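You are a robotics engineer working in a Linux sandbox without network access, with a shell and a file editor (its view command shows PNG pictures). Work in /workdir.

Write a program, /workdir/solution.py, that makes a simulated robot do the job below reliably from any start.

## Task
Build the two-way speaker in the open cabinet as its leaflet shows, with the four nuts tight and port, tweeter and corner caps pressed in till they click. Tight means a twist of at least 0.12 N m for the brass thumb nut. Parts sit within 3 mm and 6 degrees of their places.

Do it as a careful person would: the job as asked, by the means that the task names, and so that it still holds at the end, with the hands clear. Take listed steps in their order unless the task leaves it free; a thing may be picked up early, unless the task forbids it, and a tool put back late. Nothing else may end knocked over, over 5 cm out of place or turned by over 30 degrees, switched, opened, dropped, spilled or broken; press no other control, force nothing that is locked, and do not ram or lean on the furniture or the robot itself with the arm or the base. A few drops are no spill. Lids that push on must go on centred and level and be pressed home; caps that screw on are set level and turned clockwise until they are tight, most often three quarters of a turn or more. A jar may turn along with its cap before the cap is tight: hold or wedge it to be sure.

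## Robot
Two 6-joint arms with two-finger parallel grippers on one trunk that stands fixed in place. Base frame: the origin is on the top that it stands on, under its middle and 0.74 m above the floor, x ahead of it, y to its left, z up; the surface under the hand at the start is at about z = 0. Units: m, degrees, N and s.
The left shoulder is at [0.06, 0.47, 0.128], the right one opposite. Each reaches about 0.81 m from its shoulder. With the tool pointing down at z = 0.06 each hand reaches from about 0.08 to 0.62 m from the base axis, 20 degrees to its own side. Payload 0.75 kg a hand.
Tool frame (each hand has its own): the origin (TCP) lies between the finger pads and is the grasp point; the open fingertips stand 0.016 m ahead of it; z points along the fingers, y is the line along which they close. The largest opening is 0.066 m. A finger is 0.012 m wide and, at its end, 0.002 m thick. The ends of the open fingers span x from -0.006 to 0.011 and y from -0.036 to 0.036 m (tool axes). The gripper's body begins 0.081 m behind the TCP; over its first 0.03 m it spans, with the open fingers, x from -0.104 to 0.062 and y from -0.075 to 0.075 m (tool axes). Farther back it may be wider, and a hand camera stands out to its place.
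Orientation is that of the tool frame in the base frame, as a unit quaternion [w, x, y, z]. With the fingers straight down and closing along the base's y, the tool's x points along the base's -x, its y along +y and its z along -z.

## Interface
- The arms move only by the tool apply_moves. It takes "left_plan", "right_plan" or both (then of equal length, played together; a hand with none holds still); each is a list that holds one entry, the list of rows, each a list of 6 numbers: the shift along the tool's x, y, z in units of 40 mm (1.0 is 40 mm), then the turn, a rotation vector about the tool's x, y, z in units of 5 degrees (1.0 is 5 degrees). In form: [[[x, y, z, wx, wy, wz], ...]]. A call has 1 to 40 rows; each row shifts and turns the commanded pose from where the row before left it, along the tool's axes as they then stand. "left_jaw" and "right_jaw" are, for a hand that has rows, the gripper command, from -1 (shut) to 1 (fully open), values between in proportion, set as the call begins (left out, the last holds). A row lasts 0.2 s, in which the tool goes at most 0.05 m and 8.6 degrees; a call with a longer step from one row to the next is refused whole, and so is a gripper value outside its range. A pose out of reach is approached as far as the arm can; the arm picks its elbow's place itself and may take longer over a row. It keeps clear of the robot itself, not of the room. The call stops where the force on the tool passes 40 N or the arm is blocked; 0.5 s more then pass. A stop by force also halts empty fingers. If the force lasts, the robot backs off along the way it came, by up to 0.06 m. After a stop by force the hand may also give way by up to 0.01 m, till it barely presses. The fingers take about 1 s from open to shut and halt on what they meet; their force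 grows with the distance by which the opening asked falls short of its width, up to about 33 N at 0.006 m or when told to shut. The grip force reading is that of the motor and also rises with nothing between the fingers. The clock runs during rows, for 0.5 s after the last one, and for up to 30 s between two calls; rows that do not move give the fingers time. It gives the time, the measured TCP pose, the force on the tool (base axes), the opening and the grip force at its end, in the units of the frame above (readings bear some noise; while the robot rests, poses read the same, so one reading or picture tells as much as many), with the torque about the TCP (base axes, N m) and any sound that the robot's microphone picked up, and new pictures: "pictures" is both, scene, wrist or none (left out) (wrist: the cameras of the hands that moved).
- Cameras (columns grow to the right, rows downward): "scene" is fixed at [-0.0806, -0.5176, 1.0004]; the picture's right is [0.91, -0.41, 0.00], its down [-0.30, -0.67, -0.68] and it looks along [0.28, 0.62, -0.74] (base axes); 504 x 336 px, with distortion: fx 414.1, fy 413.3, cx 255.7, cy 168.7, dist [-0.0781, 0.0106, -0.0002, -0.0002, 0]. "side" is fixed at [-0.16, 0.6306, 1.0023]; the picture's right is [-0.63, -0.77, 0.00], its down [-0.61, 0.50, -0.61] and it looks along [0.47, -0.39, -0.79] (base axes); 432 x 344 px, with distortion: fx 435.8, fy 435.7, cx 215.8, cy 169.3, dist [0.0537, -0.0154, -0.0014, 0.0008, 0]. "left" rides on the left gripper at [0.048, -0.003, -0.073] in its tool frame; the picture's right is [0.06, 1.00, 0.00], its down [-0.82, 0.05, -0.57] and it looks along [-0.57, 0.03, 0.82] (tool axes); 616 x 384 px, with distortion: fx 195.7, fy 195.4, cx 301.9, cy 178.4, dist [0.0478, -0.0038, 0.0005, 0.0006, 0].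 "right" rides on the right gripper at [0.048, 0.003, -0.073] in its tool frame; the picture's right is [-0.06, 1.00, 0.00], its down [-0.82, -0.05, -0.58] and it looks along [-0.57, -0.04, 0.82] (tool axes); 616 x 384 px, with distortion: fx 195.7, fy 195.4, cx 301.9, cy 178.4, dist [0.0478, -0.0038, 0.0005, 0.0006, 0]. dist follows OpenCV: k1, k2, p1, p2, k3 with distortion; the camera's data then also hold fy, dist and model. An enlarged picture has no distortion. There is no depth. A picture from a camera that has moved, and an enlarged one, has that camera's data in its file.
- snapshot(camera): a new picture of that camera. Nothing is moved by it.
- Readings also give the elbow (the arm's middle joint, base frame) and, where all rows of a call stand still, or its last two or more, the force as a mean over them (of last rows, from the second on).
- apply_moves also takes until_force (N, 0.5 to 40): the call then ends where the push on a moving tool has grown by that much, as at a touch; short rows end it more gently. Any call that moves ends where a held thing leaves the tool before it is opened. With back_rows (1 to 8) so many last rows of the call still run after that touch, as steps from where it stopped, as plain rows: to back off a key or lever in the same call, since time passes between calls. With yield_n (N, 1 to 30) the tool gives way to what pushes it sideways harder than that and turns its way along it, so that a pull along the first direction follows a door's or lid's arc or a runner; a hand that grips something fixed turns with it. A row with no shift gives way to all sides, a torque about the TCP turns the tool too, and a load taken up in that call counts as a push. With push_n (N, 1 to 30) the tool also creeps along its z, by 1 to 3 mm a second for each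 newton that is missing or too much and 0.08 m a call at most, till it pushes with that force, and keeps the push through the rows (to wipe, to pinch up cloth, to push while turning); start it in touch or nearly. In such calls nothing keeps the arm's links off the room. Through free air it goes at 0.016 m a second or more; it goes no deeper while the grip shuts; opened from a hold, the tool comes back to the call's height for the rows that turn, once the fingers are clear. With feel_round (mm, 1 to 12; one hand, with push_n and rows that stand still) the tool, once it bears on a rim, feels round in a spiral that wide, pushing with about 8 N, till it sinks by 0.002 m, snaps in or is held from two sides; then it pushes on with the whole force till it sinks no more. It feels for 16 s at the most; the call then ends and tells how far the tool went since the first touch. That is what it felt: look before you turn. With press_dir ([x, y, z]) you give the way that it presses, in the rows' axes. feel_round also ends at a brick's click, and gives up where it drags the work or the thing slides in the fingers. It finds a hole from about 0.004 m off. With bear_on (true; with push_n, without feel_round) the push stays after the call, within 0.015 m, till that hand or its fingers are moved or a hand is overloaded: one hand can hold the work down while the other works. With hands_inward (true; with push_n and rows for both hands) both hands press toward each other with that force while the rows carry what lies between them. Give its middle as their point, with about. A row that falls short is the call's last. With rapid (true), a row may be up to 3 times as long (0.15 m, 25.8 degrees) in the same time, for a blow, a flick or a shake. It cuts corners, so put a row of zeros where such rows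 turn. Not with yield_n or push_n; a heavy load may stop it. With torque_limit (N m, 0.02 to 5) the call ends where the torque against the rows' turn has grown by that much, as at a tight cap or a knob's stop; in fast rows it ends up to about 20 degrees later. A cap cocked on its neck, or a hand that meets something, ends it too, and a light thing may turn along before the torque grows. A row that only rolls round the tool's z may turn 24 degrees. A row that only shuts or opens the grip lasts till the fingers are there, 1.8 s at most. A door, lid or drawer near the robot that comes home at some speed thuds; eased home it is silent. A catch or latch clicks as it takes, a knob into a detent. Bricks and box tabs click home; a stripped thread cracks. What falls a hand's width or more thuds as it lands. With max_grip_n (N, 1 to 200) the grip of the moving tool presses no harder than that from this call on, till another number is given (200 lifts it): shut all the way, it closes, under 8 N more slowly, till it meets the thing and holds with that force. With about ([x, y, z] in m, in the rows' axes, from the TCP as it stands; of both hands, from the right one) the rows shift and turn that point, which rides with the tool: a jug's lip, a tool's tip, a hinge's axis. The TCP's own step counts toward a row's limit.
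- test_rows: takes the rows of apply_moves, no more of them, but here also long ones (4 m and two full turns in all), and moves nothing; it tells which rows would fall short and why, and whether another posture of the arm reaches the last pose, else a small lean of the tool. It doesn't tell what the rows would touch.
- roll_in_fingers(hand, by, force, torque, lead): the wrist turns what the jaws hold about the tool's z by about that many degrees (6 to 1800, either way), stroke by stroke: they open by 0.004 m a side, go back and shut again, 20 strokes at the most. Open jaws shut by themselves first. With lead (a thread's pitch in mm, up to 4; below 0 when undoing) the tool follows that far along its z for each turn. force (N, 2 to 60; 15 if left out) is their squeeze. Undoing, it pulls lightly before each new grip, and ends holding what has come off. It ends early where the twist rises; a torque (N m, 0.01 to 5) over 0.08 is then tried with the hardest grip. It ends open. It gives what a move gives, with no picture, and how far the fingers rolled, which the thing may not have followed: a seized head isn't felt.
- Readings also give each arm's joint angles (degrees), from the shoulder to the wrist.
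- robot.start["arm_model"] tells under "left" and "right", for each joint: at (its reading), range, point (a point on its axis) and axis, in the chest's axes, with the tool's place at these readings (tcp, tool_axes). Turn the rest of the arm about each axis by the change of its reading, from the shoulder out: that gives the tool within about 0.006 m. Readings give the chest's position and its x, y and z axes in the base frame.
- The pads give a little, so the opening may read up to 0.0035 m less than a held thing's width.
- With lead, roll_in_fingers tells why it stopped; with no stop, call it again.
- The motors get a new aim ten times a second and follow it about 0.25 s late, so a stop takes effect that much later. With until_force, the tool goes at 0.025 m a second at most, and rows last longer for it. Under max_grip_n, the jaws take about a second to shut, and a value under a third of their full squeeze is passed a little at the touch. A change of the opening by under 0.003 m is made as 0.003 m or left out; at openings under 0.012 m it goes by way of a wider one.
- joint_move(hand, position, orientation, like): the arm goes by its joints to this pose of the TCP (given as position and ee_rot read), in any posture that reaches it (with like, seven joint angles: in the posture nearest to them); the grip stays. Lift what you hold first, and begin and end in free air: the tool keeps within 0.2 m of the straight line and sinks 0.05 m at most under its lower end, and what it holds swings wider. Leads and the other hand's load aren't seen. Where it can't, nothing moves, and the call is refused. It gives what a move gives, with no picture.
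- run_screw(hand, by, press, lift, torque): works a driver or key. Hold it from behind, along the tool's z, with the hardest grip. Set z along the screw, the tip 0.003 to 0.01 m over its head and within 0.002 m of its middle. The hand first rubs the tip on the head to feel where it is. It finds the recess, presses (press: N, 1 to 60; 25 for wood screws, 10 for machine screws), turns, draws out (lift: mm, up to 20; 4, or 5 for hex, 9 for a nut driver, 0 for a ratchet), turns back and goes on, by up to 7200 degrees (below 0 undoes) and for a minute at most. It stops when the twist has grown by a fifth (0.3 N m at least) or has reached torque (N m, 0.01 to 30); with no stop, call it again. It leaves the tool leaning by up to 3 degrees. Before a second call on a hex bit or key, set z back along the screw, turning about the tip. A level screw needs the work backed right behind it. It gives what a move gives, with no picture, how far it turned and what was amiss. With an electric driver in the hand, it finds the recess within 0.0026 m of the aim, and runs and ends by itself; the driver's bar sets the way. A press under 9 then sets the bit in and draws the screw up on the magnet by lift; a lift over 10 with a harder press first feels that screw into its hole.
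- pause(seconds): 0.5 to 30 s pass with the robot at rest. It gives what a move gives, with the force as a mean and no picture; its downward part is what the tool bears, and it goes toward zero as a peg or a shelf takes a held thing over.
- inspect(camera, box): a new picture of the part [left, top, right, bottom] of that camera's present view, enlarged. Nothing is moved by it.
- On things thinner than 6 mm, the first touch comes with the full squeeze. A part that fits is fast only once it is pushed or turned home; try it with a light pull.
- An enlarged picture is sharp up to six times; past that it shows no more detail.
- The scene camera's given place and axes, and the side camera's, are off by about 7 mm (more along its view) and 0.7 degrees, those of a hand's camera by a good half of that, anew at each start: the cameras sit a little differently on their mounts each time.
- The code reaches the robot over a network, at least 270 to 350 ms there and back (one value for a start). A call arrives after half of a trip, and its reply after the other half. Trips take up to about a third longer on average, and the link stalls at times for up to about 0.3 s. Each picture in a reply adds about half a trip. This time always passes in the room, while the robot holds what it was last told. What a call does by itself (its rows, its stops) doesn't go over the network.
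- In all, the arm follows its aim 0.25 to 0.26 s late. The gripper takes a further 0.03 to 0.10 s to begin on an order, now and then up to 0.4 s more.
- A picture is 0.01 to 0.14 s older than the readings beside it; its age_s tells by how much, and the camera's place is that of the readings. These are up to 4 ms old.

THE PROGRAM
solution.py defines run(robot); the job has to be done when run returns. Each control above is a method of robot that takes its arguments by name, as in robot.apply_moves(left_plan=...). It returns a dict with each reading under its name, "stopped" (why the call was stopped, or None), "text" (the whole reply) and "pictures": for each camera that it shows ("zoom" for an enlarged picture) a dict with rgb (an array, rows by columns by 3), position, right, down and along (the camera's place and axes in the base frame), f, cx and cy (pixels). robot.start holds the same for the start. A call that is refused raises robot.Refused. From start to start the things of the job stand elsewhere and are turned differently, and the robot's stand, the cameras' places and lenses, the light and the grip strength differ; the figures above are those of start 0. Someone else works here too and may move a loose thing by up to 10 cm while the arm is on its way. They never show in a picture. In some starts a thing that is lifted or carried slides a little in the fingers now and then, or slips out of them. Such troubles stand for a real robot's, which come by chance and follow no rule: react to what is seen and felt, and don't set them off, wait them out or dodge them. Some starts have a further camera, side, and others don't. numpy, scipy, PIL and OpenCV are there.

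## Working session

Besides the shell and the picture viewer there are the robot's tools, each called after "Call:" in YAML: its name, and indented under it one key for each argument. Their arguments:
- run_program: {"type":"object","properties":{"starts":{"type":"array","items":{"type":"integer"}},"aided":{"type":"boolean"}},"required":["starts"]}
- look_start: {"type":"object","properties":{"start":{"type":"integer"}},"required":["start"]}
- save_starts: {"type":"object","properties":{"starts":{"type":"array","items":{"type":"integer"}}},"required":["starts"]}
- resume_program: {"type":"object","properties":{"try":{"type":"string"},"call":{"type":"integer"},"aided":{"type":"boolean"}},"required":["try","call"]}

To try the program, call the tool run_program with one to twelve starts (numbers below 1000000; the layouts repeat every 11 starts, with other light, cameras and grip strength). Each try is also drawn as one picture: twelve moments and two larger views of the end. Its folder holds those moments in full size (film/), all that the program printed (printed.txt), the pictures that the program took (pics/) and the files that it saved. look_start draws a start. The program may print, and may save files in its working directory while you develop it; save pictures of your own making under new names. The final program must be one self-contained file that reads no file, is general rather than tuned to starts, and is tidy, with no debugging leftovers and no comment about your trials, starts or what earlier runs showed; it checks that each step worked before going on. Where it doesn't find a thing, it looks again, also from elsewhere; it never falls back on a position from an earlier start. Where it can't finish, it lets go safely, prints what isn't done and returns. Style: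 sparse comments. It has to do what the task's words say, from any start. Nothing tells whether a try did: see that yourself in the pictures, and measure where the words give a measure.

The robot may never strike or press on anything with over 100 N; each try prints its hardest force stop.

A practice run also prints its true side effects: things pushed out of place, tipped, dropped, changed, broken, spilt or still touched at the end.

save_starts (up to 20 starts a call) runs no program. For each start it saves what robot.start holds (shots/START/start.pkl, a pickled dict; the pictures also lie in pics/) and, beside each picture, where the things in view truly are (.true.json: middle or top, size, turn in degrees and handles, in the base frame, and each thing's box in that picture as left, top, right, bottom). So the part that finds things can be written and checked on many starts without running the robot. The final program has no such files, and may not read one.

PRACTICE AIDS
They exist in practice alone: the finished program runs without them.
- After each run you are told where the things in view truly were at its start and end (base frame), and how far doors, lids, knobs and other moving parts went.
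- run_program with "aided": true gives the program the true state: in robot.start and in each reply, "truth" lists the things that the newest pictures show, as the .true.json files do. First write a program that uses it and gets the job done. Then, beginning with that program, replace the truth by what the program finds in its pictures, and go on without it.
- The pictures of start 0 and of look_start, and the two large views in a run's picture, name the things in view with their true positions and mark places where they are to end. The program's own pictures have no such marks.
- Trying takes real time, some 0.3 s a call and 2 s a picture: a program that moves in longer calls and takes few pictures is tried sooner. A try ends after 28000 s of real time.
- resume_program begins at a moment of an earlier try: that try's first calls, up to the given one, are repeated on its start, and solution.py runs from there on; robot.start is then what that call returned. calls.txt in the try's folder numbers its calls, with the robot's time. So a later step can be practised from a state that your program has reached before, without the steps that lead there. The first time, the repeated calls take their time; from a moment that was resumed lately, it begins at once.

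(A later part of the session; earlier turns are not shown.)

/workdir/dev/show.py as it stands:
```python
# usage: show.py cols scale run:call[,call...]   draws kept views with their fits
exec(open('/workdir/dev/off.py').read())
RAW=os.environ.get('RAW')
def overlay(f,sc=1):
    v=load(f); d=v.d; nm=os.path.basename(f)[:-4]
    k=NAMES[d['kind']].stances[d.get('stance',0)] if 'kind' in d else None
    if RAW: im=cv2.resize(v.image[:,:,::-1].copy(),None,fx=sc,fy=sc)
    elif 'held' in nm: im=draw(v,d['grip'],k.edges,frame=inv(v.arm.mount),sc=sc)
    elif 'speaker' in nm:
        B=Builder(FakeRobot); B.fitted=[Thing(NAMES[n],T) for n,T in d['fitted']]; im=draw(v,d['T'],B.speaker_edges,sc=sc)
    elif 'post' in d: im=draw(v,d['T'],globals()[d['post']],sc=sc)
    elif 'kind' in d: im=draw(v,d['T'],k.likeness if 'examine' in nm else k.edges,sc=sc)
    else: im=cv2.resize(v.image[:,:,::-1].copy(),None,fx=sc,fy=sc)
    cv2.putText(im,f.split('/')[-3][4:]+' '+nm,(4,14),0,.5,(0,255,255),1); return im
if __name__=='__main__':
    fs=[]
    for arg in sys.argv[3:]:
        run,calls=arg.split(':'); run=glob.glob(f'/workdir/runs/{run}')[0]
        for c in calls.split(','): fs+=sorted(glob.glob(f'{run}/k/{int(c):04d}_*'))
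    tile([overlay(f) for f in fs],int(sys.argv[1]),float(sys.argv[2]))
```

```bash
cd /workdir && grep -v "settle" runs/028_start49/log.txt | awk -F'[][ ]' '$2>=269 && $2<=347' | cut -c1-110; grep -v "settle" runs/028_start919/log.txt | awk -F'[][ ]' '$2>=248 && $2<=258' | cut -c1-110; python3 dev/show.py 2 1 028_start49:345,346 028_start919:252,253
```

```text
[269 508s] sight brace 0.68 42 [-2.64 -0.02  0.17]
[273 516s] take brace left spin 0.0 pitch 0.0 room 28.0 miss 0.14 high -0.34
[274 517s] shut 10.8 33.2
[277 520s] held brace 0.72 33 [-0.77  0.12  2.89] [-0.33  3.46 -0.06]
[279 526s] held brace 0.89 39 [-0.28  1.84  1.95] [4.89 2.35 0.25]
[280 526s] speaker 0.97 62 [-0.12 -0.01  0.01] [-0.    0.    0.09]
[283 531s] held brace 0.84 37 [ 0.15 -0.07  0.1 ] [-0.11  0.32 -0.05]
[293 549s] lower 24.5 [1.85 0.38 3.59] [4.1, -2.7, 8.3] 10.8
[293 549s] not in
[297 554s] held brace 0.86 37 [-0.62 -0.03 -0.41] [0.23 1.93 0.35]
[297 554s] SETBACK the brace hangs askew in the fingers
[300 563s] held brace 0.95 41 [0.26 0.07 0.19] [ 0.12  0.74 -0.33]
[302 567s] set down brace [453.11 367.14   4.62]
[306 571s] watch 5 0.96 192 [ 0.19 -0.03 -0.  ] [-0.   -0.   -0.11]
[308 575s] speaker 0.99 102 [-0.1   0.01 -0.  ] [-0.    0.    0.02]
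[310 579s] sight brace 0.65 41 [-2.81 -0.7   0.11]
[314 587s] take brace left spin 0.0 pitch 0.0 room 27.16 miss 0.92 high -1.2
[315 588s] shut 10.8 33.3
[318 591s] held brace 0.78 36 [-0.76  0.08  2.84] [-0.31  3.63 -0.25]
[320 598s] held brace 0.89 40 [-1.34 -0.29  3.41] [0.02 3.44 0.26]
[321 598s] speaker 0.97 62 [-0.09  0.09  0.02] [-0.   0.   0.1]
[324 603s] held brace 0.82 37 [-0.06  0.    0.19] [-0.02  0.22  0.09]
[334 620s] lower 24.5 [ 0.46 -0.44 -0.24] [1.0, -1.1, 2.5] 10.8
[335 620s] held brace 0.82 37 [-0.13  0.02  0.19] [-0.05  0.14  0.01]
[336 623s] lower 17.5 [ 0.38 -0.01 -0.43] [1.9, -1.4, 3.1] 10.8
[337 623s] held brace 0.84 38 [-0.1   0.02  0.17] [-0.05  0.16  0.02]
[338 625s] lower 12.5 [ 0.26  0.08 -0.45] [1.3, -1.5, 3.2] 10.8
[339 627s] lower 0.5 [-0.06 -0.    0.84] [2.6, -1.1, 3.2] 10.8
[340 629s] lower -2.0 [-0.09 -0.26  2.84] [-4.2, 2.7, 2.0] 10.8
[345 635s] speaker 0.97 72 [-0.04  0.15  0.  ] [-0.    0.   -0.01]
[346 635s] seat both 0.86 [ 3.59 -0.41  0.  ] 0.91 [ 3.24  0.6  -0.89]
[346 635s] seat brace 0.86 56 [ 3.59 -0.41  0.  ] [ 0.  0. -0.]
[346 635s] NOT SEATED True
[346 635s] SETBACK the brace did not come to sit in its place
[252 482s] speaker 0.99 83 [0.4  0.08 0.02] [-0.    0.    0.03]
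[253 482s] seat both 0.51 [3.34 1.28 0.  ] 0.54 [2.4  0.72 2.46]
[253 482s] seat brace 0.51 33 [3.34 1.28 0.  ] [-0.   0.  -0.9]
[253 482s] NOT SEATED True
[253 482s] SETBACK the brace did not come to sit in its place
[256 485s] watch 5 0.63 104 [-1.54 -0.47 -0.  ] [-0.   0.   0.7]
[258 489s] speaker 0.99 109 [ 0.98  0.11 -0.  ] [-0.   -0.   -0.72]
```

View /tmp/m.png

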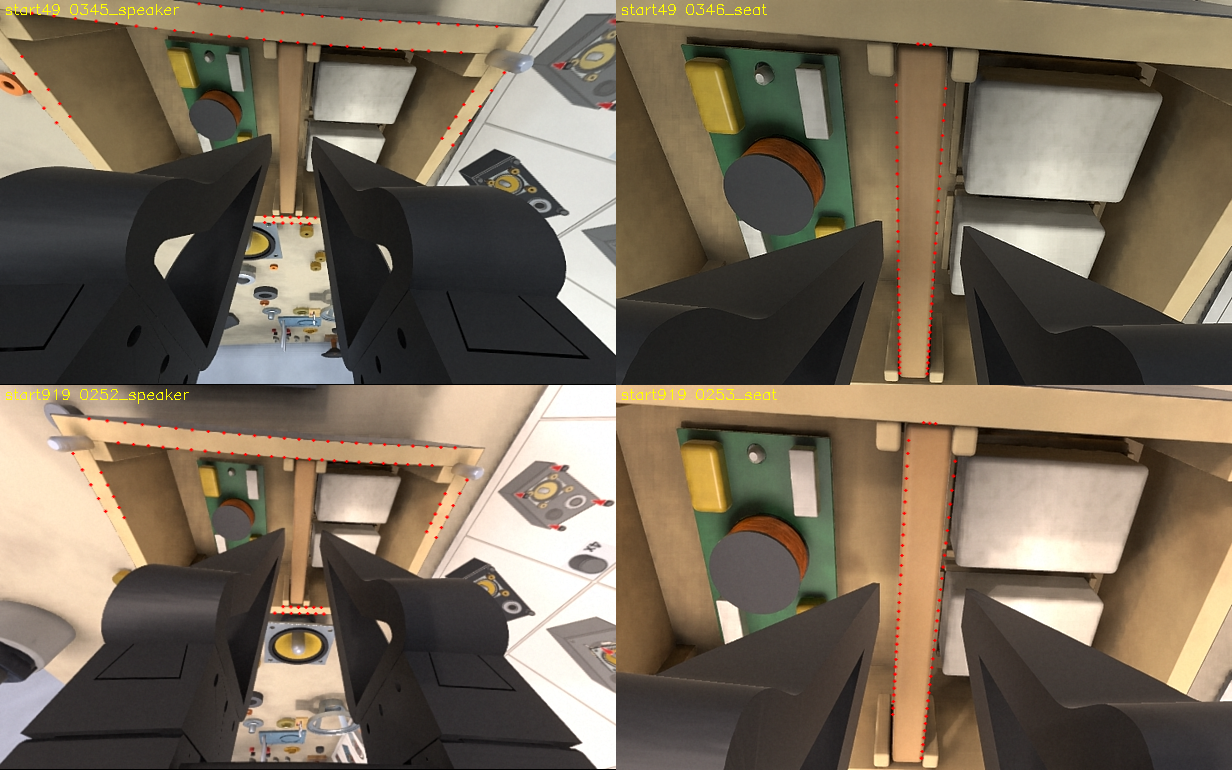

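```bash
cd /workdir; wc -l src/*.py; cat src/p0_geo.py src/p1_arm.py
```

```text
  105 src/p0_geo.py
  195 src/p1_arm.py
  196 src/p2_view.py
  322 src/p3_parts.py
  118 src/p3b_spots.py
  241 src/p4_bench.py
  256 src/p5_scout.py
  260 src/p6_hands.py
  345 src/p7_build.py
 2038 total
"""Builds the two-way speaker. Lengths are in mm, angles in radians, poses are 4x4 matrices."""
from itertools import cycle

import cv2
import numpy as np
from scipy.optimize import least_squares
from scipy.spatial.transform import Rotation

DEG = np.pi / 180
UP = np.array([0., 0., 1.])


class Trouble(Exception):
    """The job can't go on."""


class Setback(Trouble):
    """A step did not work, and can be tried again."""


# ---------------------------------------------------------------- geometry

def rot(vector):
    return cv2.Rodrigues(np.array(vector, float))[0]


def rotvec(R):
    sine = np.array([R[2, 1] - R[1, 2], R[0, 2] - R[2, 0], R[1, 0] - R[0, 1]]) / 2
    if np.trace(R) < 0:
        return Rotation.from_matrix(R).as_rotvec()
    return unit(sine) * np.arctan2(norm(sine), (np.trace(R) - 1) / 2)


def turn(axis, angle):
    i, j = (axis + 1) % 3, (axis + 2) % 3
    R = np.eye(3)
    R[i, i] = R[j, j] = np.cos(angle)
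    R[j, i] = np.sin(angle)
    R[i, j] = -R[j, i]
    return R


def pose(p=(0, 0, 0), R=None):
    T = np.eye(4)
    T[:3, 3] = p
    if R is not None:
        T[:3, :3] = R
    return T


def flat(x, y, z=0., yaw=0.):
    return pose((x, y, z), turn(2, yaw))


def inv(T):
    return pose(-T[:3, :3].T @ T[:3, 3], T[:3, :3].T)


def app(T, points):
    return np.asarray(points, float) @ T[:3, :3].T + T[:3, 3]


def shifted(T, by):
    return pose(T[:3, 3] + by, T[:3, :3])


def nudged(T, step):
    """T moved by a shift and a turn along its own axes."""
    return T @ pose(step[:3], rot(step[3:]))


def gap(A, B):
    """The step that nudges A into B."""
    D = inv(A) @ B
    return np.r_[D[:3, 3], rotvec(D[:3, :3])]


def norm(v):
    return np.linalg.norm(v, axis=-1)


def unit(v):
    return v / (norm(v)[..., None] + 1e-12)


def wrap(angle, period=2 * np.pi):
    return (angle + period / 2) % period - period / 2


def yaw_of(T):
    return np.arctan2(T[1, 0] - T[0, 1], T[0, 0] + T[1, 1])


def tilt_of(T):
    return np.arccos(np.clip(T[2, 2], -1, 1))


def levelled(T):
    return flat(T[0, 3], T[1, 3], 0, yaw_of(T))


def downward(yaw, pitch=0.):
    """Fingers down; the camera sits on the side opposite to yaw, and pitch swings the tips toward it."""
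    return turn(2, yaw) @ np.diag([-1., 1., -1.]) @ turn(1, pitch)


# ---------------------------------------------------------------- arm

UPPER_ARM = np.array([59.55, 0., 300.])
FOREARM, HAND = 300., 200.
JOINT_RANGE = np.array([[-172, -100, 14, -100, 12, -172], [172, 67, 172, 100, 123, 172]]) * DEG
STIFFNESS = np.array([43., 265., 227., 10., 37., 10.]) * 1000
FULL_OPENING = 66.
TIP = 16.


def camera_pose(picture):
    U, _, V = np.linalg.svd(np.array([picture["right"], picture["down"], picture["along"]]).T)
    return pose(np.array(picture["position"]) * 1000, U @ V)


class Arm:
    """One arm. Poses are true ones: the readings corrected by the calibrated base and joint offsets."""

    def __init__(self, robot, side):
        self.robot, self.side = robot, side
        self.sign = 1 if side == "left" else -1
        self.shoulder = np.array([60., 470. * self.sign, 128.])
        self.base, self.offset = np.eye(4), np.zeros(6)
        self.mount_samples = []
        self.sounds = ""
        self.read(robot.start)
        self.mount = self.stated_mount.copy()
        self.command = self.q.copy()
        self.held, self.grip, self.table = None, None, None

    def chain(self, q):
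        """Tool pose and Jacobian."""
        m = self.sign
        R1 = turn(2, -m * q[0])
        R2 = R1 @ turn(1, q[1])
        R3 = R2 @ turn(1, q[2])
        R4 = R3 @ turn(2, -m * q[3])
        R5 = R4 @ turn(1, q[4])
        elbow = self.shoulder + R2 @ UPPER_ARM
        wrist = elbow + FOREARM * R3[:, 2]
        tcp = wrist + HAND * R5[:, 2]
        axes = np.array([-m * UP, R1[:, 1], R1[:, 1], -m * R3[:, 2], R4[:, 1], -m * R5[:, 2]])
        levers = tcp - np.array([self.shoulder, self.shoulder, elbow, wrist, wrist, wrist])
        return pose(tcp, R5 @ turn(2, -m * q[5])), np.r_[np.cross(axes, levers).T, axes.T]

    def angles(self, T):
        w = T[:3, 3] - HAND * T[:3, 2] - self.shoulder
        upper, crook = norm(UPPER_ARM), np.arctan2(UPPER_ARM[0], UPPER_ARM[2])
        bend = np.arccos(np.clip((w @ w - upper ** 2 - FOREARM ** 2) / (2 * upper * FOREARM), -1, 1))
        swing = np.arctan2(w[1], w[0])
        lift = np.arctan2(norm(w[:2]), w[2]) - np.arctan2(FOREARM * np.sin(bend), upper + FOREARM * np.cos(bend))
        M = (turn(2, swing) @ turn(1, lift + bend)).T @ T[:3, :3]
        return np.array([-self.sign * swing, lift - crook, bend + crook, -self.sign * np.arctan2(M[1, 2], M[0, 2]),
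                         np.arccos(np.clip(M[2, 2], -1, 1)), -self.sign * np.arctan2(M[2, 1], -M[2, 0])])

    def joints(self, T):
        return self.angles(inv(self.base) @ T) - self.offset

    def place(self, q):
        return self.base @ self.chain(q + self.offset)[0]

    def reaches(self, T, spare=0.):
        q = self.joints(T)
        stretched = min(q[2], q[2] + self.offset[2]) < 22 * DEG + spare
        return not stretched and bool(((q > JOINT_RANGE[0] + spare) & (q < JOINT_RANGE[1] - spare)).all())

    def bearing(self, point):
        return np.arctan2(point[1] - self.shoulder[1], point[0] - self.shoulder[0])

    @property
    def tool(self):
        return self.place(self.q)

    def read(self, reply):
        q = np.array(reply[self.side + "_joint angles"])[[0, 1, 3, 4, 5, 6]] * DEG
        w, x, y, z = reply[self.side + "_ee_rot"]
        seen = pose(np.array(reply[self.side + "_position"]) * 1000, Rotation.from_quat([x, y, z, w]).as_matrix())
        T, J = self.chain(q)
        miss = np.r_[seen[:3, 3] - T[:3, 3], rotvec(seen[:3, :3] @ T[:3, :3].T)]
        weight = 1 / np.array([.12] * 3 + [.06 * DEG] * 3)
        self.q = q + np.linalg.lstsq(np.r_[J * weight[:, None], np.eye(6) / (.045 * DEG)],
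                                     np.r_[miss * weight, np.zeros(6)], rcond=None)[0]
        self.opening = reply[self.side + "_opening"] * 1000
        self.reply = reply
        self.sounds += str(reply.get("heard") or "")
        if self.side in reply["pictures"]:
            self.mount_samples.append(inv(self.chain(self.q)[0]) @ camera_pose(reply["pictures"][self.side]))
            first = self.mount_samples[0]
            self.stated_mount = nudged(first, np.mean([gap(first, M) for M in self.mount_samples], 0))

    def play(self, q):
        """Friction makes each joint trail its command: the middle and half the width of that lag."""
        far = (norm(self.chain(q)[0][:2, 3] - self.shoulder[:2]) - 350) / 100
        return (np.array([0, -.545 - .41 * far, .07 + .175 * far, 0, -.1 * far, 0]) * DEG,
                np.array([.14, .85 + .18 * far, .39, .16, .22, .17]) * DEG)

    def resync(self):
        self.command = self.q + self.play(self.q)[0]

    def send(self, commands, opening=None, **options):
        """Plays joint commands, one row each. Returns why the robot stopped, if it did."""
        rows, before = [], self.chain(self.command)[0]
        for previous, command in zip([self.command] + commands, commands):
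            step = gap(before, self.chain(command)[0])
            parts = int(max(norm(step[:3]) / 46, norm(step[3:]) / (8 * DEG))) + 1
            for k in range(1, parts + 1):
                after = self.chain(previous + (command - previous) * k / parts)[0]
                step = gap(before, after)
                rows.append(np.round(np.r_[step[:3] / 40, step[3:] / (5 * DEG)], 6).tolist())
                before = after
        if opening is not None:
            options[self.side + "_jaw"] = float(np.clip(2 * opening / FULL_OPENING - 1, -1, 1))
        self.command = commands[-1]
        return self.run_rows(rows, options)

    def run_rows(self, rows, options):
        for k in range(0, len(rows), 40):
            self.read(self.robot.apply_moves(**{self.side + "_plan": [rows[k:k + 40]]}, **options))
            if self.reply["stopped"]:
                self.resync()
                if self.held and "left the tool" in self.reply["stopped"]:
                    raise Setback(f"the {self.held.kind.name} slipped out of the fingers")
                return self.reply["stopped"]
        return None

    def drive(self, path, rest=0, free=True, **options):
        """Follows joint positions, taking up the play wherever a joint turns back."""
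        start, at, command = self.q.copy(), self.q.copy(), self.command.copy()
        way, commands = np.zeros(6), []
        for q in path:
            moves = abs(q - at) > .04 * DEG
            way[moves] = np.sign(q - at)[moves]
            at[moves] = q[moves]
            middle, half = self.play(q)
            command = np.where(way != 0, at + middle + way * half, command)
            commands.append(command)
        stopped = self.send(commands + [command] * rest, **options)
        if free and not stopped:
            middle, half = self.play(self.q)
            lag = np.clip(self.command - self.q, middle - half, middle + half)
            moved = (way != 0) & (abs(self.q - start) > .12 * DEG)
            self.command = self.q + np.where(moved, middle + way * half, lag)
        return stopped

    def along(self, poses, **options):
        return self.drive([self.joints(T) for T in poses], **options)

    def line(self, goal, pace=15., **options):
        return self.along(between(self.tool, goal, pace), **options)

    def settle(self, goal, point=(0, 0, TIP), within=.6, drop=5., tries=4):
        """Brings a point that rides with the tool to its place. Returns the sideways miss.

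        The joints follow best while they keep their direction, so every trim is part of a slow descent."""
        for attempt in range(tries):
            for height, pace in ((drop, 5.), (drop * .45, .9), (0, .8)):
                if self.line(shifted(goal, height * UP), pace, rest=1):
                    return np.inf
            miss = app(goal, point) - app(self.tool, point)
            log('  settle', miss, (self.q - self.joints(goal)) / DEG, self.q / DEG)
            if norm(miss[:2]) < within * (1 + .2 * attempt) and abs(miss[2]) < 2:
                break
            drop = min(drop, 4.)
        return norm(miss[:2])

    def press(self, force, rows=6, rest=2):
        """Bears straight down with about that many newtons more than now."""
        J = self.chain(self.q + self.offset)[1]
        extra = J[:3].T @ (-force * UP) / STIFFNESS
        return self.send([self.command + extra * min(k / rows, 1) for k in range(1, rows + rest + 1)])

    def roll(self, angle, pace, **options):
        """Turns the last joint alone, clockwise as seen from behind the hand, by at most pace in a row."""
        count = int(abs(angle) / pace) + 1
        rows = [[0, 0, 0, 0, 0, float(angle / count / (5 * DEG))]] * count
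        self.command = self.command - [0, 0, 0, 0, 0, self.sign * angle]
        return self.run_rows(rows, options)

    def relax(self):
        """Takes the load off whatever the hand bears on."""
        neutral = self.q + self.play(self.q)[0]
        self.send([self.command + (neutral - self.command) * k / 3 for k in (1, 2, 3)])

    def jaws(self, opening, **options):
        return self.send([self.command], opening=opening, **options)


def between(A, B, pace):
    """Poses on the straight way from A to B, at most pace mm apart."""
    spin = rotvec(A[:3, :3].T @ B[:3, :3])
    count = int(max(norm(B[:3, 3] - A[:3, 3]) / pace, norm(spin) / (min(pace / 3, 6) * DEG))) + 1
    return [pose(A[:3, 3] + (B[:3, 3] - A[:3, 3]) * k / count, A[:3, :3] @ rot(spin * k / count))
            for k in range(1, count + 1)]
```

```bash
cd /workdir; cat src/p2_view.py src/p3_parts.py
```

```text
# ---------------------------------------------------------------- pictures and edge fitting

class View:
    """A picture and where it was taken from."""

    def __init__(self, picture, arm=None):
        self.image = picture["rgb"]
        self.size = np.array(self.image.shape[1::-1])
        self.f = np.array([picture["f"], picture.get("fy", picture["f"])])
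        self.centre = np.array([picture["cx"], picture["cy"]], float)
        self.k = np.array(picture.get("dist", np.zeros(5)), float)
        self.stated = camera_pose(picture)
        self.arm, self.blurs, self.screens = arm, {}, []
        if arm:
            self.opening = arm.opening

    @property
    def q(self):
        return self.arm.angles(self.stated @ inv(self.arm.stated_mount))

    @property
    def tool(self):
        return self.arm.place(self.q)

    @property
    def eye(self):
        return self.tool @ self.arm.mount if self.arm else self.stated

    def blurred(self, sigma):
        sigma = 2 ** max(round(np.log2(sigma / .8)), 0) * .8
        if sigma not in self.blurs:
            self.blurs[sigma] = cv2.GaussianBlur(self.image.astype(np.float32), (0, 0), sigma)
        return self.blurs[sigma]

    def sample(self, pixels, sigma):
        grid = pixels.astype(np.float32).reshape(-1, pixels.shape[-2], 2)
        colours = cv2.remap(self.blurred(sigma), grid, None, cv2.INTER_LINEAR, borderMode=cv2.BORDER_REPLICATE)
        return colours.reshape(pixels.shape[:-1] + (3,))

    def project(self, X):
        z = np.maximum(X[..., 2], 1.)
        x, y = X[..., 0] / z, X[..., 1] / z
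        if self.k.any():
            k, r = self.k, np.minimum(x * x + y * y, 6)
            gain = 1 + k[0] * r + k[1] * r * r
            x, y = (x * gain + 2 * k[2] * x * y + k[3] * (r + 2 * x * x),
                    y * gain + k[2] * (r + 2 * y * y) + 2 * k[3] * x * y)
        return np.stack([x, y], -1) * self.f + self.centre

    def hide(self, points):
        """Notes that something with these corners stands in the way."""
        self.screens.append(app(inv(self.eye), points))

    def shows(self, X, past_fingers=True):
        """Which points, given in the camera's frame, are in the picture and behind neither fingers nor screens."""
        pixels = self.project(X)
        seen = (X[..., 2] > 20) & (pixels > 2).all(-1) & (pixels < self.size - 3).all(-1)
        outlines = list(self.screens)
        if self.arm and past_fingers:
            outlines += [app(inv(self.arm.mount), finger_outline(self.opening, side)) for side in (-1, 1)]
        slope = X[..., :2] / np.maximum(X[..., 2:], 1.)
        for corners in outlines:
            hull = cv2.convexHull((corners[:, :2] / corners[:, 2:]).astype(np.float32))[:, 0]
            sides = unit(np.roll(hull, -1, 0) - hull)
            normals = np.c_[sides[:, 1], -sides[:, 0]]
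            seen &= (slope @ normals.T - (hull * normals).sum(1)).max(-1) > (.012 if self.arm else .002)
        return seen


def finger_outline(opening, side):
    points = np.array([[8.2, 0, 16], [8.2, 1.6, 16], [-1.8, 0, 16], [-30, 6, -58], [15.6, 18, -21],
                       [15.6, 250, -21], [-30, 250, -58], [15, 6, -58]])
    return (points + [0, opening / 2, 0]) * [1, side, 1]


def image_frame(view, T, edges):
    """Pixels of edge points, the normals that point to their inner side, and the tangents."""
    X = app(T, edges[:, :3])
    pixels = view.project(X)
    tangents = unit(view.project(X + .1 * edges[:, 3:6] @ T[:3, :3].T) - pixels)
    normals = np.c_[-tangents[:, 1], tangents[:, 0]]
    inward = view.project(X + .1 * edges[:, 6:9] @ T[:3, :3].T) - pixels
    return pixels, normals * np.where((normals * inward).sum(1) < 0, -1, 1)[:, None], tangents


def contrast(change, edges):
    """Colour change across edges: along each edge's own colour direction, or in any direction if it has none."""
    wanted = edges[:, None, 9:12]
    return np.where(wanted.any(-1), (change * wanted).sum(-1), norm(change) / 1.7)


def visible_edges(view, T, model):
    edges = model(inv(T)[:3, 3])
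    return edges[view.shows(app(T, edges[:, :3]), getattr(model, "past_fingers", True))]


def find_edges(view, T, edges, reach):
    """The best edge within reach pixels of each point, and whether there is one."""
    pixels, normals, tangents = image_frame(view, T, edges)
    step = max(1., reach / 8)
    count = int(np.ceil(reach / step)) + 2
    offsets = np.arange(-count, count + 1) * step
    scan = pixels[:, None] + offsets[:, None] * normals[:, None]
    profile = sum(view.sample(scan + k * step * tangents[:, None], .8 * step) for k in (-1.5, 0, 1.5)) / 3
    strength = contrast(profile[:, 2:] - profile[:, :-2], edges)
    middle = strength[:, 1:-1]
    peaks = (middle >= strength[:, 2:]) & (middle >= strength[:, :-2]) & (middle > 2.5)
    score = np.sqrt(np.clip(middle, 0, 40)) * peaks * np.exp(-.8 * (offsets[2:-2] / reach) ** 2)
    rows, best = np.arange(len(edges)), score.argmax(1) + 1
    a, b, c = strength[rows, best - 1], strength[rows, best], strength[rows, best + 1]
    found = offsets[best + 1] + step * np.clip(.5 * (a - c) / np.minimum(a - 2 * b + c, -1e-6), -1, 1)
    return pixels + found[:, None] * normals, normals, score.max(1) > 0


class Fit:
    """A pose, the share of the model's edges that were found there, and how firmly they fix it."""

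    def __init__(self, T, share=0., count=0, information=None):
        self.T, self.share, self.count, self.information = T, share, count, information


def merit(found):
    return found.count * (2.5 - 1.5 / found.share) if found.count else -999


def fit(views, model, guess, spread, reach=3., frames=None, start=None):
    """Lays a model's edges onto the pictures. spread is how far the pose may stray from the guess, per axis."""
    frames = frames or [inv(view.eye) for view in views]
    T, prior = guess if start is None else start, np.diag(1 / np.asarray(spread, float) ** 2)
    for width in (reach, reach / 2, reach / 4, 0, 0):
        matches, total = [], 0
        for view, frame in zip(views, frames):
            edges = visible_edges(view, frame @ T, model)
            if len(edges) < 4:
                continue
            scale = view.f[0] / np.median(app(frame @ T, edges[:, :3])[:, 2])
            span = max(width * scale, .45 * scale, 2.)
            found, normals, good = find_edges(view, frame @ T, edges, span)
            matches.append((view, frame, edges[good, :3], found[good], normals[good], span, max(.7, .25 * scale)))
            total += len(edges)
        if sum(len(match[2]) for match in matches) < 8:
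            return Fit(T)
        for _ in range(3):
            information, pull, inliers = np.zeros((6, 6)), np.zeros(6), 0
            for view, frame, points, found, normals, span, slack in matches:
                C = frame @ T
                X = app(C, points)
                pixels = view.project(X)
                miss = ((found - pixels) * normals).sum(1)
                slope = np.stack([((view.project(X + .1 * C[:3, k]) - pixels) * normals).sum(1) * 10
                                  for k in range(3)], 1)
                J = np.c_[slope, np.cross(points, slope)]
                weight = 1 / (1 + (miss / max(slack * .6, span / 5)) ** 2) / slack ** 2
                information += J.T @ (J * weight[:, None])
                pull += J.T @ (miss * weight)
                inliers += int((abs(miss) < slack).sum())
            T = nudged(T, np.linalg.solve(information + prior, pull - prior @ gap(guess, T)))
    return Fit(T, inliers / total, inliers, information)


def hunt(view, model, guess, spread, frame=None, keep=3, draws=700):
    """A random search for poses whose edges show in the picture. Returns the few best ones."""
    frame = inv(view.eye) if frame is None else frame
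    edges = visible_edges(view, frame @ guess, model)
    if len(edges) < 8:
        return [guess]
    edges = edges[::len(edges) // 110 + 1]
    scale = view.f[0] / np.median(app(frame @ guess, edges[:, :3])[:, 2])
    stray = max(max(spread[:2]), spread[5] * norm(edges[:, :2]).mean() * (spread[5] > 0))
    random, steps, C = np.random.default_rng(0), np.zeros((1, 6)), frame @ guess
    for shrink in (1, .4, .2, .1):
        blur = float(np.clip(stray * shrink * scale / 5, 1, 2.5 * scale + 1))
        noise = random.normal(size=(draws * (2 if shrink == 1 else 1), 6)) * spread * shrink
        steps = np.r_[steps, steps[random.integers(len(steps), size=len(noise))] + noise]
        turns = (C[:3, :3] @ Rotation.from_rotvec(steps[:, 3:]).as_matrix()).astype(np.float32)
        X = (turns @ edges[:, :3].T).transpose(2, 0, 1) + app(C, steps[:, :3])
        pixels = view.project(X)
        tangents = unit(view.project(X + .1 * (turns @ edges[:, 3:6].T).transpose(2, 0, 1)) - pixels)
        inward = view.project(X + .1 * (turns @ edges[:, 6:9].T).transpose(2, 0, 1)) - pixels
        across = unit(inward - tangents * (inward * tangents).sum(-1, keepdims=True)) * 1.2 * blur
        change = view.sample(pixels + across, blur) - view.sample(pixels - across, blur)
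        score = np.tanh(contrast(change, edges) / 14).mean(0) - .01 * ((steps / spread) ** 2).sum(1) / 2
        steps = steps[np.argsort(-score)[:20]]
    poses = []
    for T in (nudged(guess, step) for step in steps):
        if all(norm(app(T, edges[:, :3]) - app(other, edges[:, :3])).max() > 1.5 for other in poses):
            poses.append(T)
    return poses[:keep]


def locate(views, model, guess, spread, reach=2., frames=None):
    spread = np.asarray(spread, float)
    starts = [guess] + hunt(views[0], model, guess, spread, frames and frames[0])
    return max((fit(views, model, guess, spread, reach, frames, T) for T in starts), key=lambda found: found.share)


# ---------------------------------------------------------------- the parts

# An edge is a row: point, tangent, inward direction, and the colour change on going inward (zero: any change).
ANY = np.zeros(3)
LIGHTER = np.array([.33, .34, .33])
YELLOWER = np.array([.9, .3, -1.2])
REDDER = np.array([1., -.3, -.8])
GREENER = np.array([-1., 1., -.3])

PINS = [(x, y) for y in (-100., 100.) for x in (-60., 60.)]
STUDS = [(x, y - 40) for y in (-38., 38.) for x in (-38., 38.)]
WOOFER_HOLE, TWEETER_HOLE, PORT_HOLE = (0., -40.), (-28., 62.), (32., 62.)
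FRONT = 88.8


def segment(a, b, inward, tint, count):
    a, b = np.array(a, float), np.array(b, float)
    points = a + (np.arange(count)[:, None] + .5) / count * (b - a)
    return np.c_[points, np.tile(np.r_[unit(b - a), inward, tint], (count, 1))]


def rim(shape, z, tint, at=(0, 0), count=32, trim=0.):
    """The edge of a level disc (shape is its radius) or rectangle (its half sides)."""
    if np.isscalar(shape):
        angles = np.arange(count) * 2 * np.pi / count
        out = np.c_[np.cos(angles), np.sin(angles), np.zeros(count)]
        edges = np.c_[shape * out, np.cross(UP, out), -out, np.tile(tint, (count, 1))]
    else:
        x, y = shape
        across = max(int(count * x / (x + y) / 2), 3)
        edges = np.vstack([segment((trim - x, s * y, 0), (x - trim, s * y, 0), (0, -s, 0), tint, across)
                           for s in (-1, 1)] +
                          [segment((s * x, trim - y, 0), (s * x, y - trim, 0), (-s, 0, 0), tint,
                                   max(count // 2 - across, 3)) for s in (-1, 1)])
    edges[:, :3] += (*at, z)
    return edges


def facing(edges, eye):
    """Whether the outer side of the upright wall at each edge is turned to the eye."""
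    return ((eye - edges[:, :3]) * edges[:, 6:9]).sum(1) < 0


def flanks(radius, bottom, top, eye, tint, at=(0, 0), count=5):
    """The two sides of an upright cylinder's outline."""
    to_eye = eye[:2] - at
    if norm(to_eye) < radius + .35 * abs(eye[2] - top) * min(1, 3 / (top - bottom)):
        return np.zeros((0, 12))
    angles = np.arctan2(to_eye[1], to_eye[0]) + np.array([-1, 1]) * np.arccos(radius / norm(to_eye))
    return np.vstack([segment((*(at + radius * out), bottom), (*(at + radius * out), top), (*-out, 0), tint, count)
                      for out in np.c_[np.cos(angles), np.sin(angles)]])


def solid(shape, bottom, top, eye, tint, at=(0, 0), count=32, trim=0., crease=False):
    """The outline of a disc or box, and if asked the crease between its top and its sides."""
    upper, lower = rim(shape, top, tint, at, count, trim), rim(shape, bottom, tint, at, count, trim)
    near = facing(upper, eye)
    upper[near, 9:12] = ANY
    edges = [upper if crease else upper[~near], lower[near]]
    if np.isscalar(shape) and top - bottom > 4:
        edges.append(flanks(shape, bottom, top, eye, tint, at, 3))
    return np.vstack(edges)


def rounded(shape, height, radius, eye, tint):
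    """The outline of a box with rounded edges. Short upright edges are left out: shadows blur them."""
    middle, half = UP * height / 2, np.r_[shape, height / 2] - radius
    axes, edges = np.diag(half), []
    for k, i, j in [(0, 1, 2), (1, 2, 0)] + [(2, 0, 1)] * (height > 35):
        for a, b in ((-1, -1), (-1, 1), (1, -1), (1, 1)):
            if (a * (eye - middle)[i] > half[i]) != (b * (eye - middle)[j] > half[j]):
                centre, along = middle + a * axes[i] + b * axes[j], axes[k] * (1 - 1 / half[k])
                edges.append(segment(centre - along, centre + along, ANY, tint, int(2 + half[k] / 2)))
    edges = np.vstack(edges)
    inward = unit(np.cross(edges[:, 3:6], eye - edges[:, :3]))
    inward *= np.sign((inward * (middle - edges[:, :3])).sum(1))[:, None]
    edges[:, :3] -= radius * inward
    edges[:, 6:9] = inward
    return edges


def covered(edges, eye, shape, z, at=(0, 0)):
    """Whether the sight line to each edge passes through a level disc or rectangle above it."""
    points = edges[:, :3]
    hit = points[:, :2] + (eye - points)[:, :2] * (z - points[:, 2:]) / (eye[2] - points[:, 2:]) - at
    inside = norm(hit) < shape if np.isscalar(shape) else (abs(hit) < shape).all(1)
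    return inside & (points[:, 2] < z)


def beside(edges, eye, shape, z, at=(0, 0)):
    return edges[~covered(edges, eye, shape, z, at)]


def bore(radius, bottom, top, eye, tint, at=(0, 0), count=32):
    """The outline of what is seen through a hole."""
    upper, lower = rim(radius, top, tint, at, count), rim(radius, bottom, tint, at, count)
    return np.vstack([upper[facing(upper, eye)], lower[covered(lower, eye, radius - .1, top, at)]])


def finger_edges(opening):
    def model(eye):
        edges = []
        for side in (-1, 1):
            half = opening / 2
            edges += [segment((8.23, side * (half + 1.53), 16), (15.4, side * (half + 17.5), -20), (-1, 0, 0),
                              -LIGHTER, 16),
                      segment((8.23, side * (half - .07), 16), (-1.8, side * (half - .07), 16), (0, side, 0),
                              -LIGHTER, 8),
                      segment((-1.8, side * (half - .07), 16), (-16.04, side * (half + 3.93), -24), (0, side, 0),
                              -LIGHTER, 16)]
        return np.vstack(edges)
    model.past_fingers = False
    return model


def cabinet_rim(eye):
    return np.vstack([rim((69.9, 109.8), 80, YELLOWER, count=80, trim=12), rim((61., 101.), 80, -LIGHTER, count=80, trim=12)])


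def cabinet_edges(eye):
    inner = []
    for side in (-1, 1):
        inner += [rim(6.2, 12, -YELLOWER, (side * 39, -48), 12),
                  rim((21.1, 33.1), 14.6, -LIGHTER, (side * 26, 60), 20, 3),
                  rim((24.2, 36.2), 14.6, LIGHTER, (side * 26, 60), 20, 5)]
    inner = np.vstack(inner)
    return np.vstack([cabinet_rim(eye), inner[covered(inner, eye, (60, 100), 80)]])


def baffle_edges(eye):
    holes = [(40., WOOFER_HOLE, 48), (17.5, TWEETER_HOLE, 24), (16.4, PORT_HOLE, 24)]
    return np.vstack([solid((70., 110.), 0, 8, eye, -YELLOWER, count=72, trim=4)] +
                     [bore(radius, 0, 8, eye, YELLOWER, at, count) for radius, at, count in holes])


def board_edges(eye):
    plate = np.vstack([solid((46., 28.), 0, 1.6, eye, GREENER, count=64, trim=2)] +
                      [bore(3.26, 0, 1.6, eye, -GREENER, (x, 0), 12) for x in (-39, 39)])
    return np.vstack([beside(beside(plate, eye, 18, 24.5), eye, 18, 13), solid(17., 22.65, 24.5, eye, ANY)])


def foam(shape, height):
    return lambda eye: rounded(shape, height, 2.5, eye, .5 * LIGHTER - .6 * YELLOWER)


def batten(shape, height):
    return lambda eye: rounded(shape, height, 2.3, eye, REDDER)


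def tweeter_edges(eye):
    lower = rim(24.95, 15.5, ANY)
    return np.vstack([rim(24.95, 22.5, -YELLOWER), lower[facing(lower, eye)], rim(14.85, 23.5, -LIGHTER)])


def port_edges(eye):
    tube = np.vstack([solid(15.7, 1, 37, eye, -LIGHTER), flanks(15.7, 4, 24, eye, -LIGHTER)])
    throat = rim(13.4, 44.2, YELLOWER)
    return np.vstack([rim(20.93, 48.1, -YELLOWER), beside(tube, eye, 22, 40), throat[~facing(throat, eye)]])


def woofer_edges(eye):
    return np.vstack([beside(rim((46.9, 46.9), 45, ANY, count=64, trim=2), eye, 42.5, 49),
                      solid(41.75, 45, 49, eye, -LIGHTER), beside(rim(32.6, 45.2, YELLOWER), eye, 12, 52)] +
                     [rim(3.33, 45, ANY, (x, y + 40), 12) for x, y in STUDS])


def washer_edges(eye):
    return np.vstack([solid(8., 0, 5, eye, REDDER, crease=True), rim(3.3, 5, -LIGHTER, count=12)])


def nut_edges(eye):
    return np.vstack([solid(10.6, 3.2, 12, eye, .7 * YELLOWER + .4 * LIGHTER, crease=True), rim(2.8, 12, -LIGHTER, count=12)])


def cap_edges(eye):
    return solid(9., 0, 12.1, eye, -YELLOWER)


def stud_edges(eye):
    centre, angles = UP * 105.5, np.linspace(-1.3, 1.3, 14)[:, None]
    side = unit(np.cross(UP, eye))
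    out = np.cos(angles) * unit(np.cross(eye - centre, side)) + np.sin(angles) * side
    tip = np.c_[centre + 2.5 * out, unit(np.cross(eye - centre, out)), -out, np.zeros((14, 3))]
    return np.vstack([tip, flanks(2.5, 97, 105.5, eye, ANY, count=9)])


def pin_edges(eye):
    shoulder = rim(3., 94.8, ANY, count=20)
    return np.vstack([rim(1.7, 97, ANY, count=16), shoulder[~facing(shoulder, eye)], flanks(3., 89, 94.8, eye, ANY)])


def plain(model):
    """The model for any background: its edges may change colour in any way."""
    return lambda eye: model(eye) * (np.arange(12) < 9)


def moved(model, T):
    """The model of something that stands at T."""
    def placed(eye):
        edges = model(app(inv(T), eye))
        return np.c_[app(T, edges[:, :3]), edges[:, 3:6] @ T[:3, :3].T, edges[:, 6:9] @ T[:3, :3].T, edges[:, 9:]]
    return placed


def stacked(cylinders, rings, tint):
    """The model, from any side, of cylinders (radius, bottom, top) on one axis with these rings (radius, z) as edges."""
    circles = np.vstack([rim(radius, z, ANY, count=int(12 * np.sqrt(radius))) for radius, z in rings])

    def depth(points, eye):
        ray, nearest = points - eye, np.full(len(points), np.inf)
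        a, b = (ray[:, :2] ** 2).sum(1) + 1e-9, ray[:, :2] @ eye[:2]
        for radius, bottom, top in cylinders:
            root = b * b - a * (eye[:2] @ eye[:2] - radius ** 2)
            wall = (np.outer([-1, 1], np.sqrt(abs(root))) - b) / a
            ends = np.sort(np.outer([bottom - eye[2], top - eye[2]], 1 / (ray[:, 2] + 1e-9)), 0)
            enter, leave = np.maximum(wall[0], ends[0]), np.minimum(wall[1], ends[1])
            nearest = np.where((root > 0) & (enter < leave), np.minimum(nearest, enter), nearest)
        return (nearest - 1) * norm(ray)

    def model(eye):
        edges = np.vstack([circles] + [flanks(radius + .02, bottom, top, eye, ANY, count=int(2 + (top - bottom) / 3))
                                       for radius, bottom, top in cylinders])
        edges = edges[depth(edges[:, :3], eye) > -.5]
        side = unit(np.cross(edges[:, 3:6], eye - edges[:, :3]))
        this, that = (np.isfinite(depth(edges[:, :3] + by * side, eye)) for by in (.7, -.7))
        edges[:, 6:9] = np.where(this[:, None], side, -side)
        edges[this != that, 9:12] = tint
        return edges
    return model


class Kind:
    """shape is a radius or two half sides. It looks the same after a turn by period (0: after any turn).

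    The fingertips take it at hold, closing along that frame's y on a part of it that is width wide."""

    def __init__(self, name, shape, height, edges=None, period=0., count=0, hold=None, width=0.):
        self.name, self.shape, self.height, self.edges, self.period = name, shape, height, edges, period
        self.count, self.hold, self.width = count, hold, width
        self.part, self.stances, self.body, self.righted, self.likeness = self, [self], np.eye(4), None, edges

    def turns(self, fine=15 * DEG):
        return np.arange(0, 2 * np.pi - 1e-6, self.period or fine)

    def spins(self, fine=15 * DEG):
        """The turns of the hand at which it can be taken."""
        return self.turns(fine) if self.period <= np.pi else np.array([0, np.pi])

    def may_lie(self, body, shape, height, edges, period, hold, width):
        """Adds a way to lie after a fall. Tipping its +x side up brings the part to the stance that was added before."""
        stance = Kind(self.name, shape, height, edges, period, 0, pose(hold), width)
        stance.part, stance.body, stance.righted = self, body, self.stances[-1]
        self.stances.append(stance)

    def may_roll(self, cylinders, rings, tint, *stances):
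        """A round part may lie on its side or stand on its head. A stance is a lean, a height to hold at and a width."""
        self.likeness = stacked(cylinders, rings, tint)
        corners = np.array([(side * radius, 0, z) for radius, *ends in cylinders for z in ends for side in (-1, 1)])
        for lean, along, width in stances:
            R, on_side = turn(1, lean * DEG), lean < 180
            low, high = (corners @ R.T).min(0), (corners @ R.T).max(0)
            body = pose((-(low[0] + high[0]) / 2, 0, -low[2]), R)
            self.may_lie(body, ((high[0] - low[0]) / 2, self.shape) if on_side else self.shape, high[2] - low[2],
                         moved(self.likeness, body), 2 * np.pi * on_side,
                         app(body, (0, 0, along)) - 2.5 * on_side * UP, width)

    def may_topple(self, box, first, second):
        """A box may stand on an end, or lie on its third face. first and second are the holds for these."""
        (x, y), z = self.shape, self.height / 2
        middle = pose(-z * UP)
        self.may_lie(pose(x * UP, turn(1, np.pi / 2)) @ middle, (z, y), 2 * x, box((z, y), 2 * x), np.pi, first, 2 * y)
        self.may_lie(pose(y * UP, turn(1, np.pi / 2) @ turn(2, np.pi / 2) @ turn(1, np.pi / 2)) @ middle, (x, z), 2 * y,
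                     box((x, z), 2 * y), np.pi, second, 2 * z)


CABINET = Kind("cabinet", (70, 110), 97, cabinet_edges, 2 * np.pi)
BAFFLE = Kind("baffle", (70, 110), 28, baffle_edges, 2 * np.pi, 1, flat(-17, 21.9, 1.6, 15.35 * DEG), 48.3)
WOOFER = Kind("woofer", (47, 47), 56, woofer_edges, np.pi / 2, 1, flat(0, 0, 36), 20)
BOARD = Kind("crossover", (46, 28), 25, board_edges, np.pi, 1, flat(0, 0, 16), 34)
BLOCK = Kind("damping block", (32, 20), 30, foam((32, 20), 30), np.pi, 2, flat(0, 0, 22.5), 40)
BRACE = Kind("brace", (60.5, 6), 30, batten((60.5, 6), 30), np.pi, 1, flat(0, 0, 19), 12)
TWEETER = Kind("tweeter", 25., 27, tweeter_edges, 0, 1, flat(0, 0, 17), 50)
PORT = Kind("port", 21., 48, port_edges, 0, 1, flat(0, 0, 42), 42)
NUT = Kind("thumb nut", 10.6, 12, nut_edges, 0, 4, flat(0, 0, 5), 21.2)
WASHER = Kind("washer", 8., 5, washer_edges, 0, 4, flat(0, 0, 1.2), 16)
CAP = Kind("corner cap", 9., 13, cap_edges, 0, 4, flat(0, 0, 4.5), 18)
KIT = [BAFFLE, WOOFER, BOARD, BLOCK, BRACE, TWEETER, PORT, NUT, WASHER, CAP]

BLOCK.may_topple(foam, (4, 0, 50), (14, 0, 26))
BRACE.may_topple(batten, (3, 0, 92), (34, 0, 5))
TWEETER.may_roll([(15.2, 0, 1.5), (16.7, 1.5, 15.5), (25, 15.5, 22.5), (8, 22.5, 28.5)],
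                 [(15.2, 0), (25, 15.5), (25, 22.5), (14.85, 23)], -YELLOWER, (57, 16.5, 50), (90, 10, 33.4), (180, 10, 33.4))
PORT.may_roll([(15.7, 0, 40), (21, 40, 48)], [(15.7, 0), (13.4, 0), (21, 40), (21, 48)],
              -LIGHTER, (82.5, 41.5, 42), (180, 14, 31.4))
NUT.may_roll([(5.9, 0, 3.2), (10.6, 3.2, 12)], [(5.9, 0), (3.5, 0), (2.8, .45), (10.6, 3.2), (10.6, 12), (2.8, 12)],
             .7 * YELLOWER + .4 * LIGHTER, (90, 5.6, 21.2), (180, 7.6, 21.2))
CAP.may_roll([(9, 0, 12.3)], [(9, 0), (4.15, 0), (3.05, .45), (9, 12.3)], -YELLOWER, (90, 5.3, 18), (180, 7.6, 18))


class Thing:
    def __init__(self, kind, T, view=None):
        self.kind, self.T, self.view = kind, T, view
        self.height, self.failed, self.examined = kind.height, [], False

    def corners(self, T=None, margin=0.):
        """Points round its foot and its top."""
        shape = np.add(self.kind.shape, margin)
        ring = rim(shape, 0, ANY, count=8)[:, :2] * 1.08 if np.isscalar(shape) else \
            np.array([(x, y) for x in (-1, 0, 1) for y in (-1, 0, 1) if x or y]) * shape
        return app(self.T if T is None else T, [(x, y, z) for z in (0, self.height) for x, y in ring])

    def distance(self, points):
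        local, shape = app(inv(self.T), points), self.kind.shape
        if np.isscalar(shape):
            aside = norm(local[..., :2]) - shape
        else:
            beyond = abs(local[..., :2]) - shape
            aside = norm(np.maximum(beyond, 0)) + np.minimum(beyond.max(-1), 0)
        above = np.maximum(local[..., 2] - self.height, -local[..., 2])
        return np.hypot(np.maximum(aside, 0), np.maximum(above, 0)) + np.minimum(np.maximum(aside, above), 0)
```

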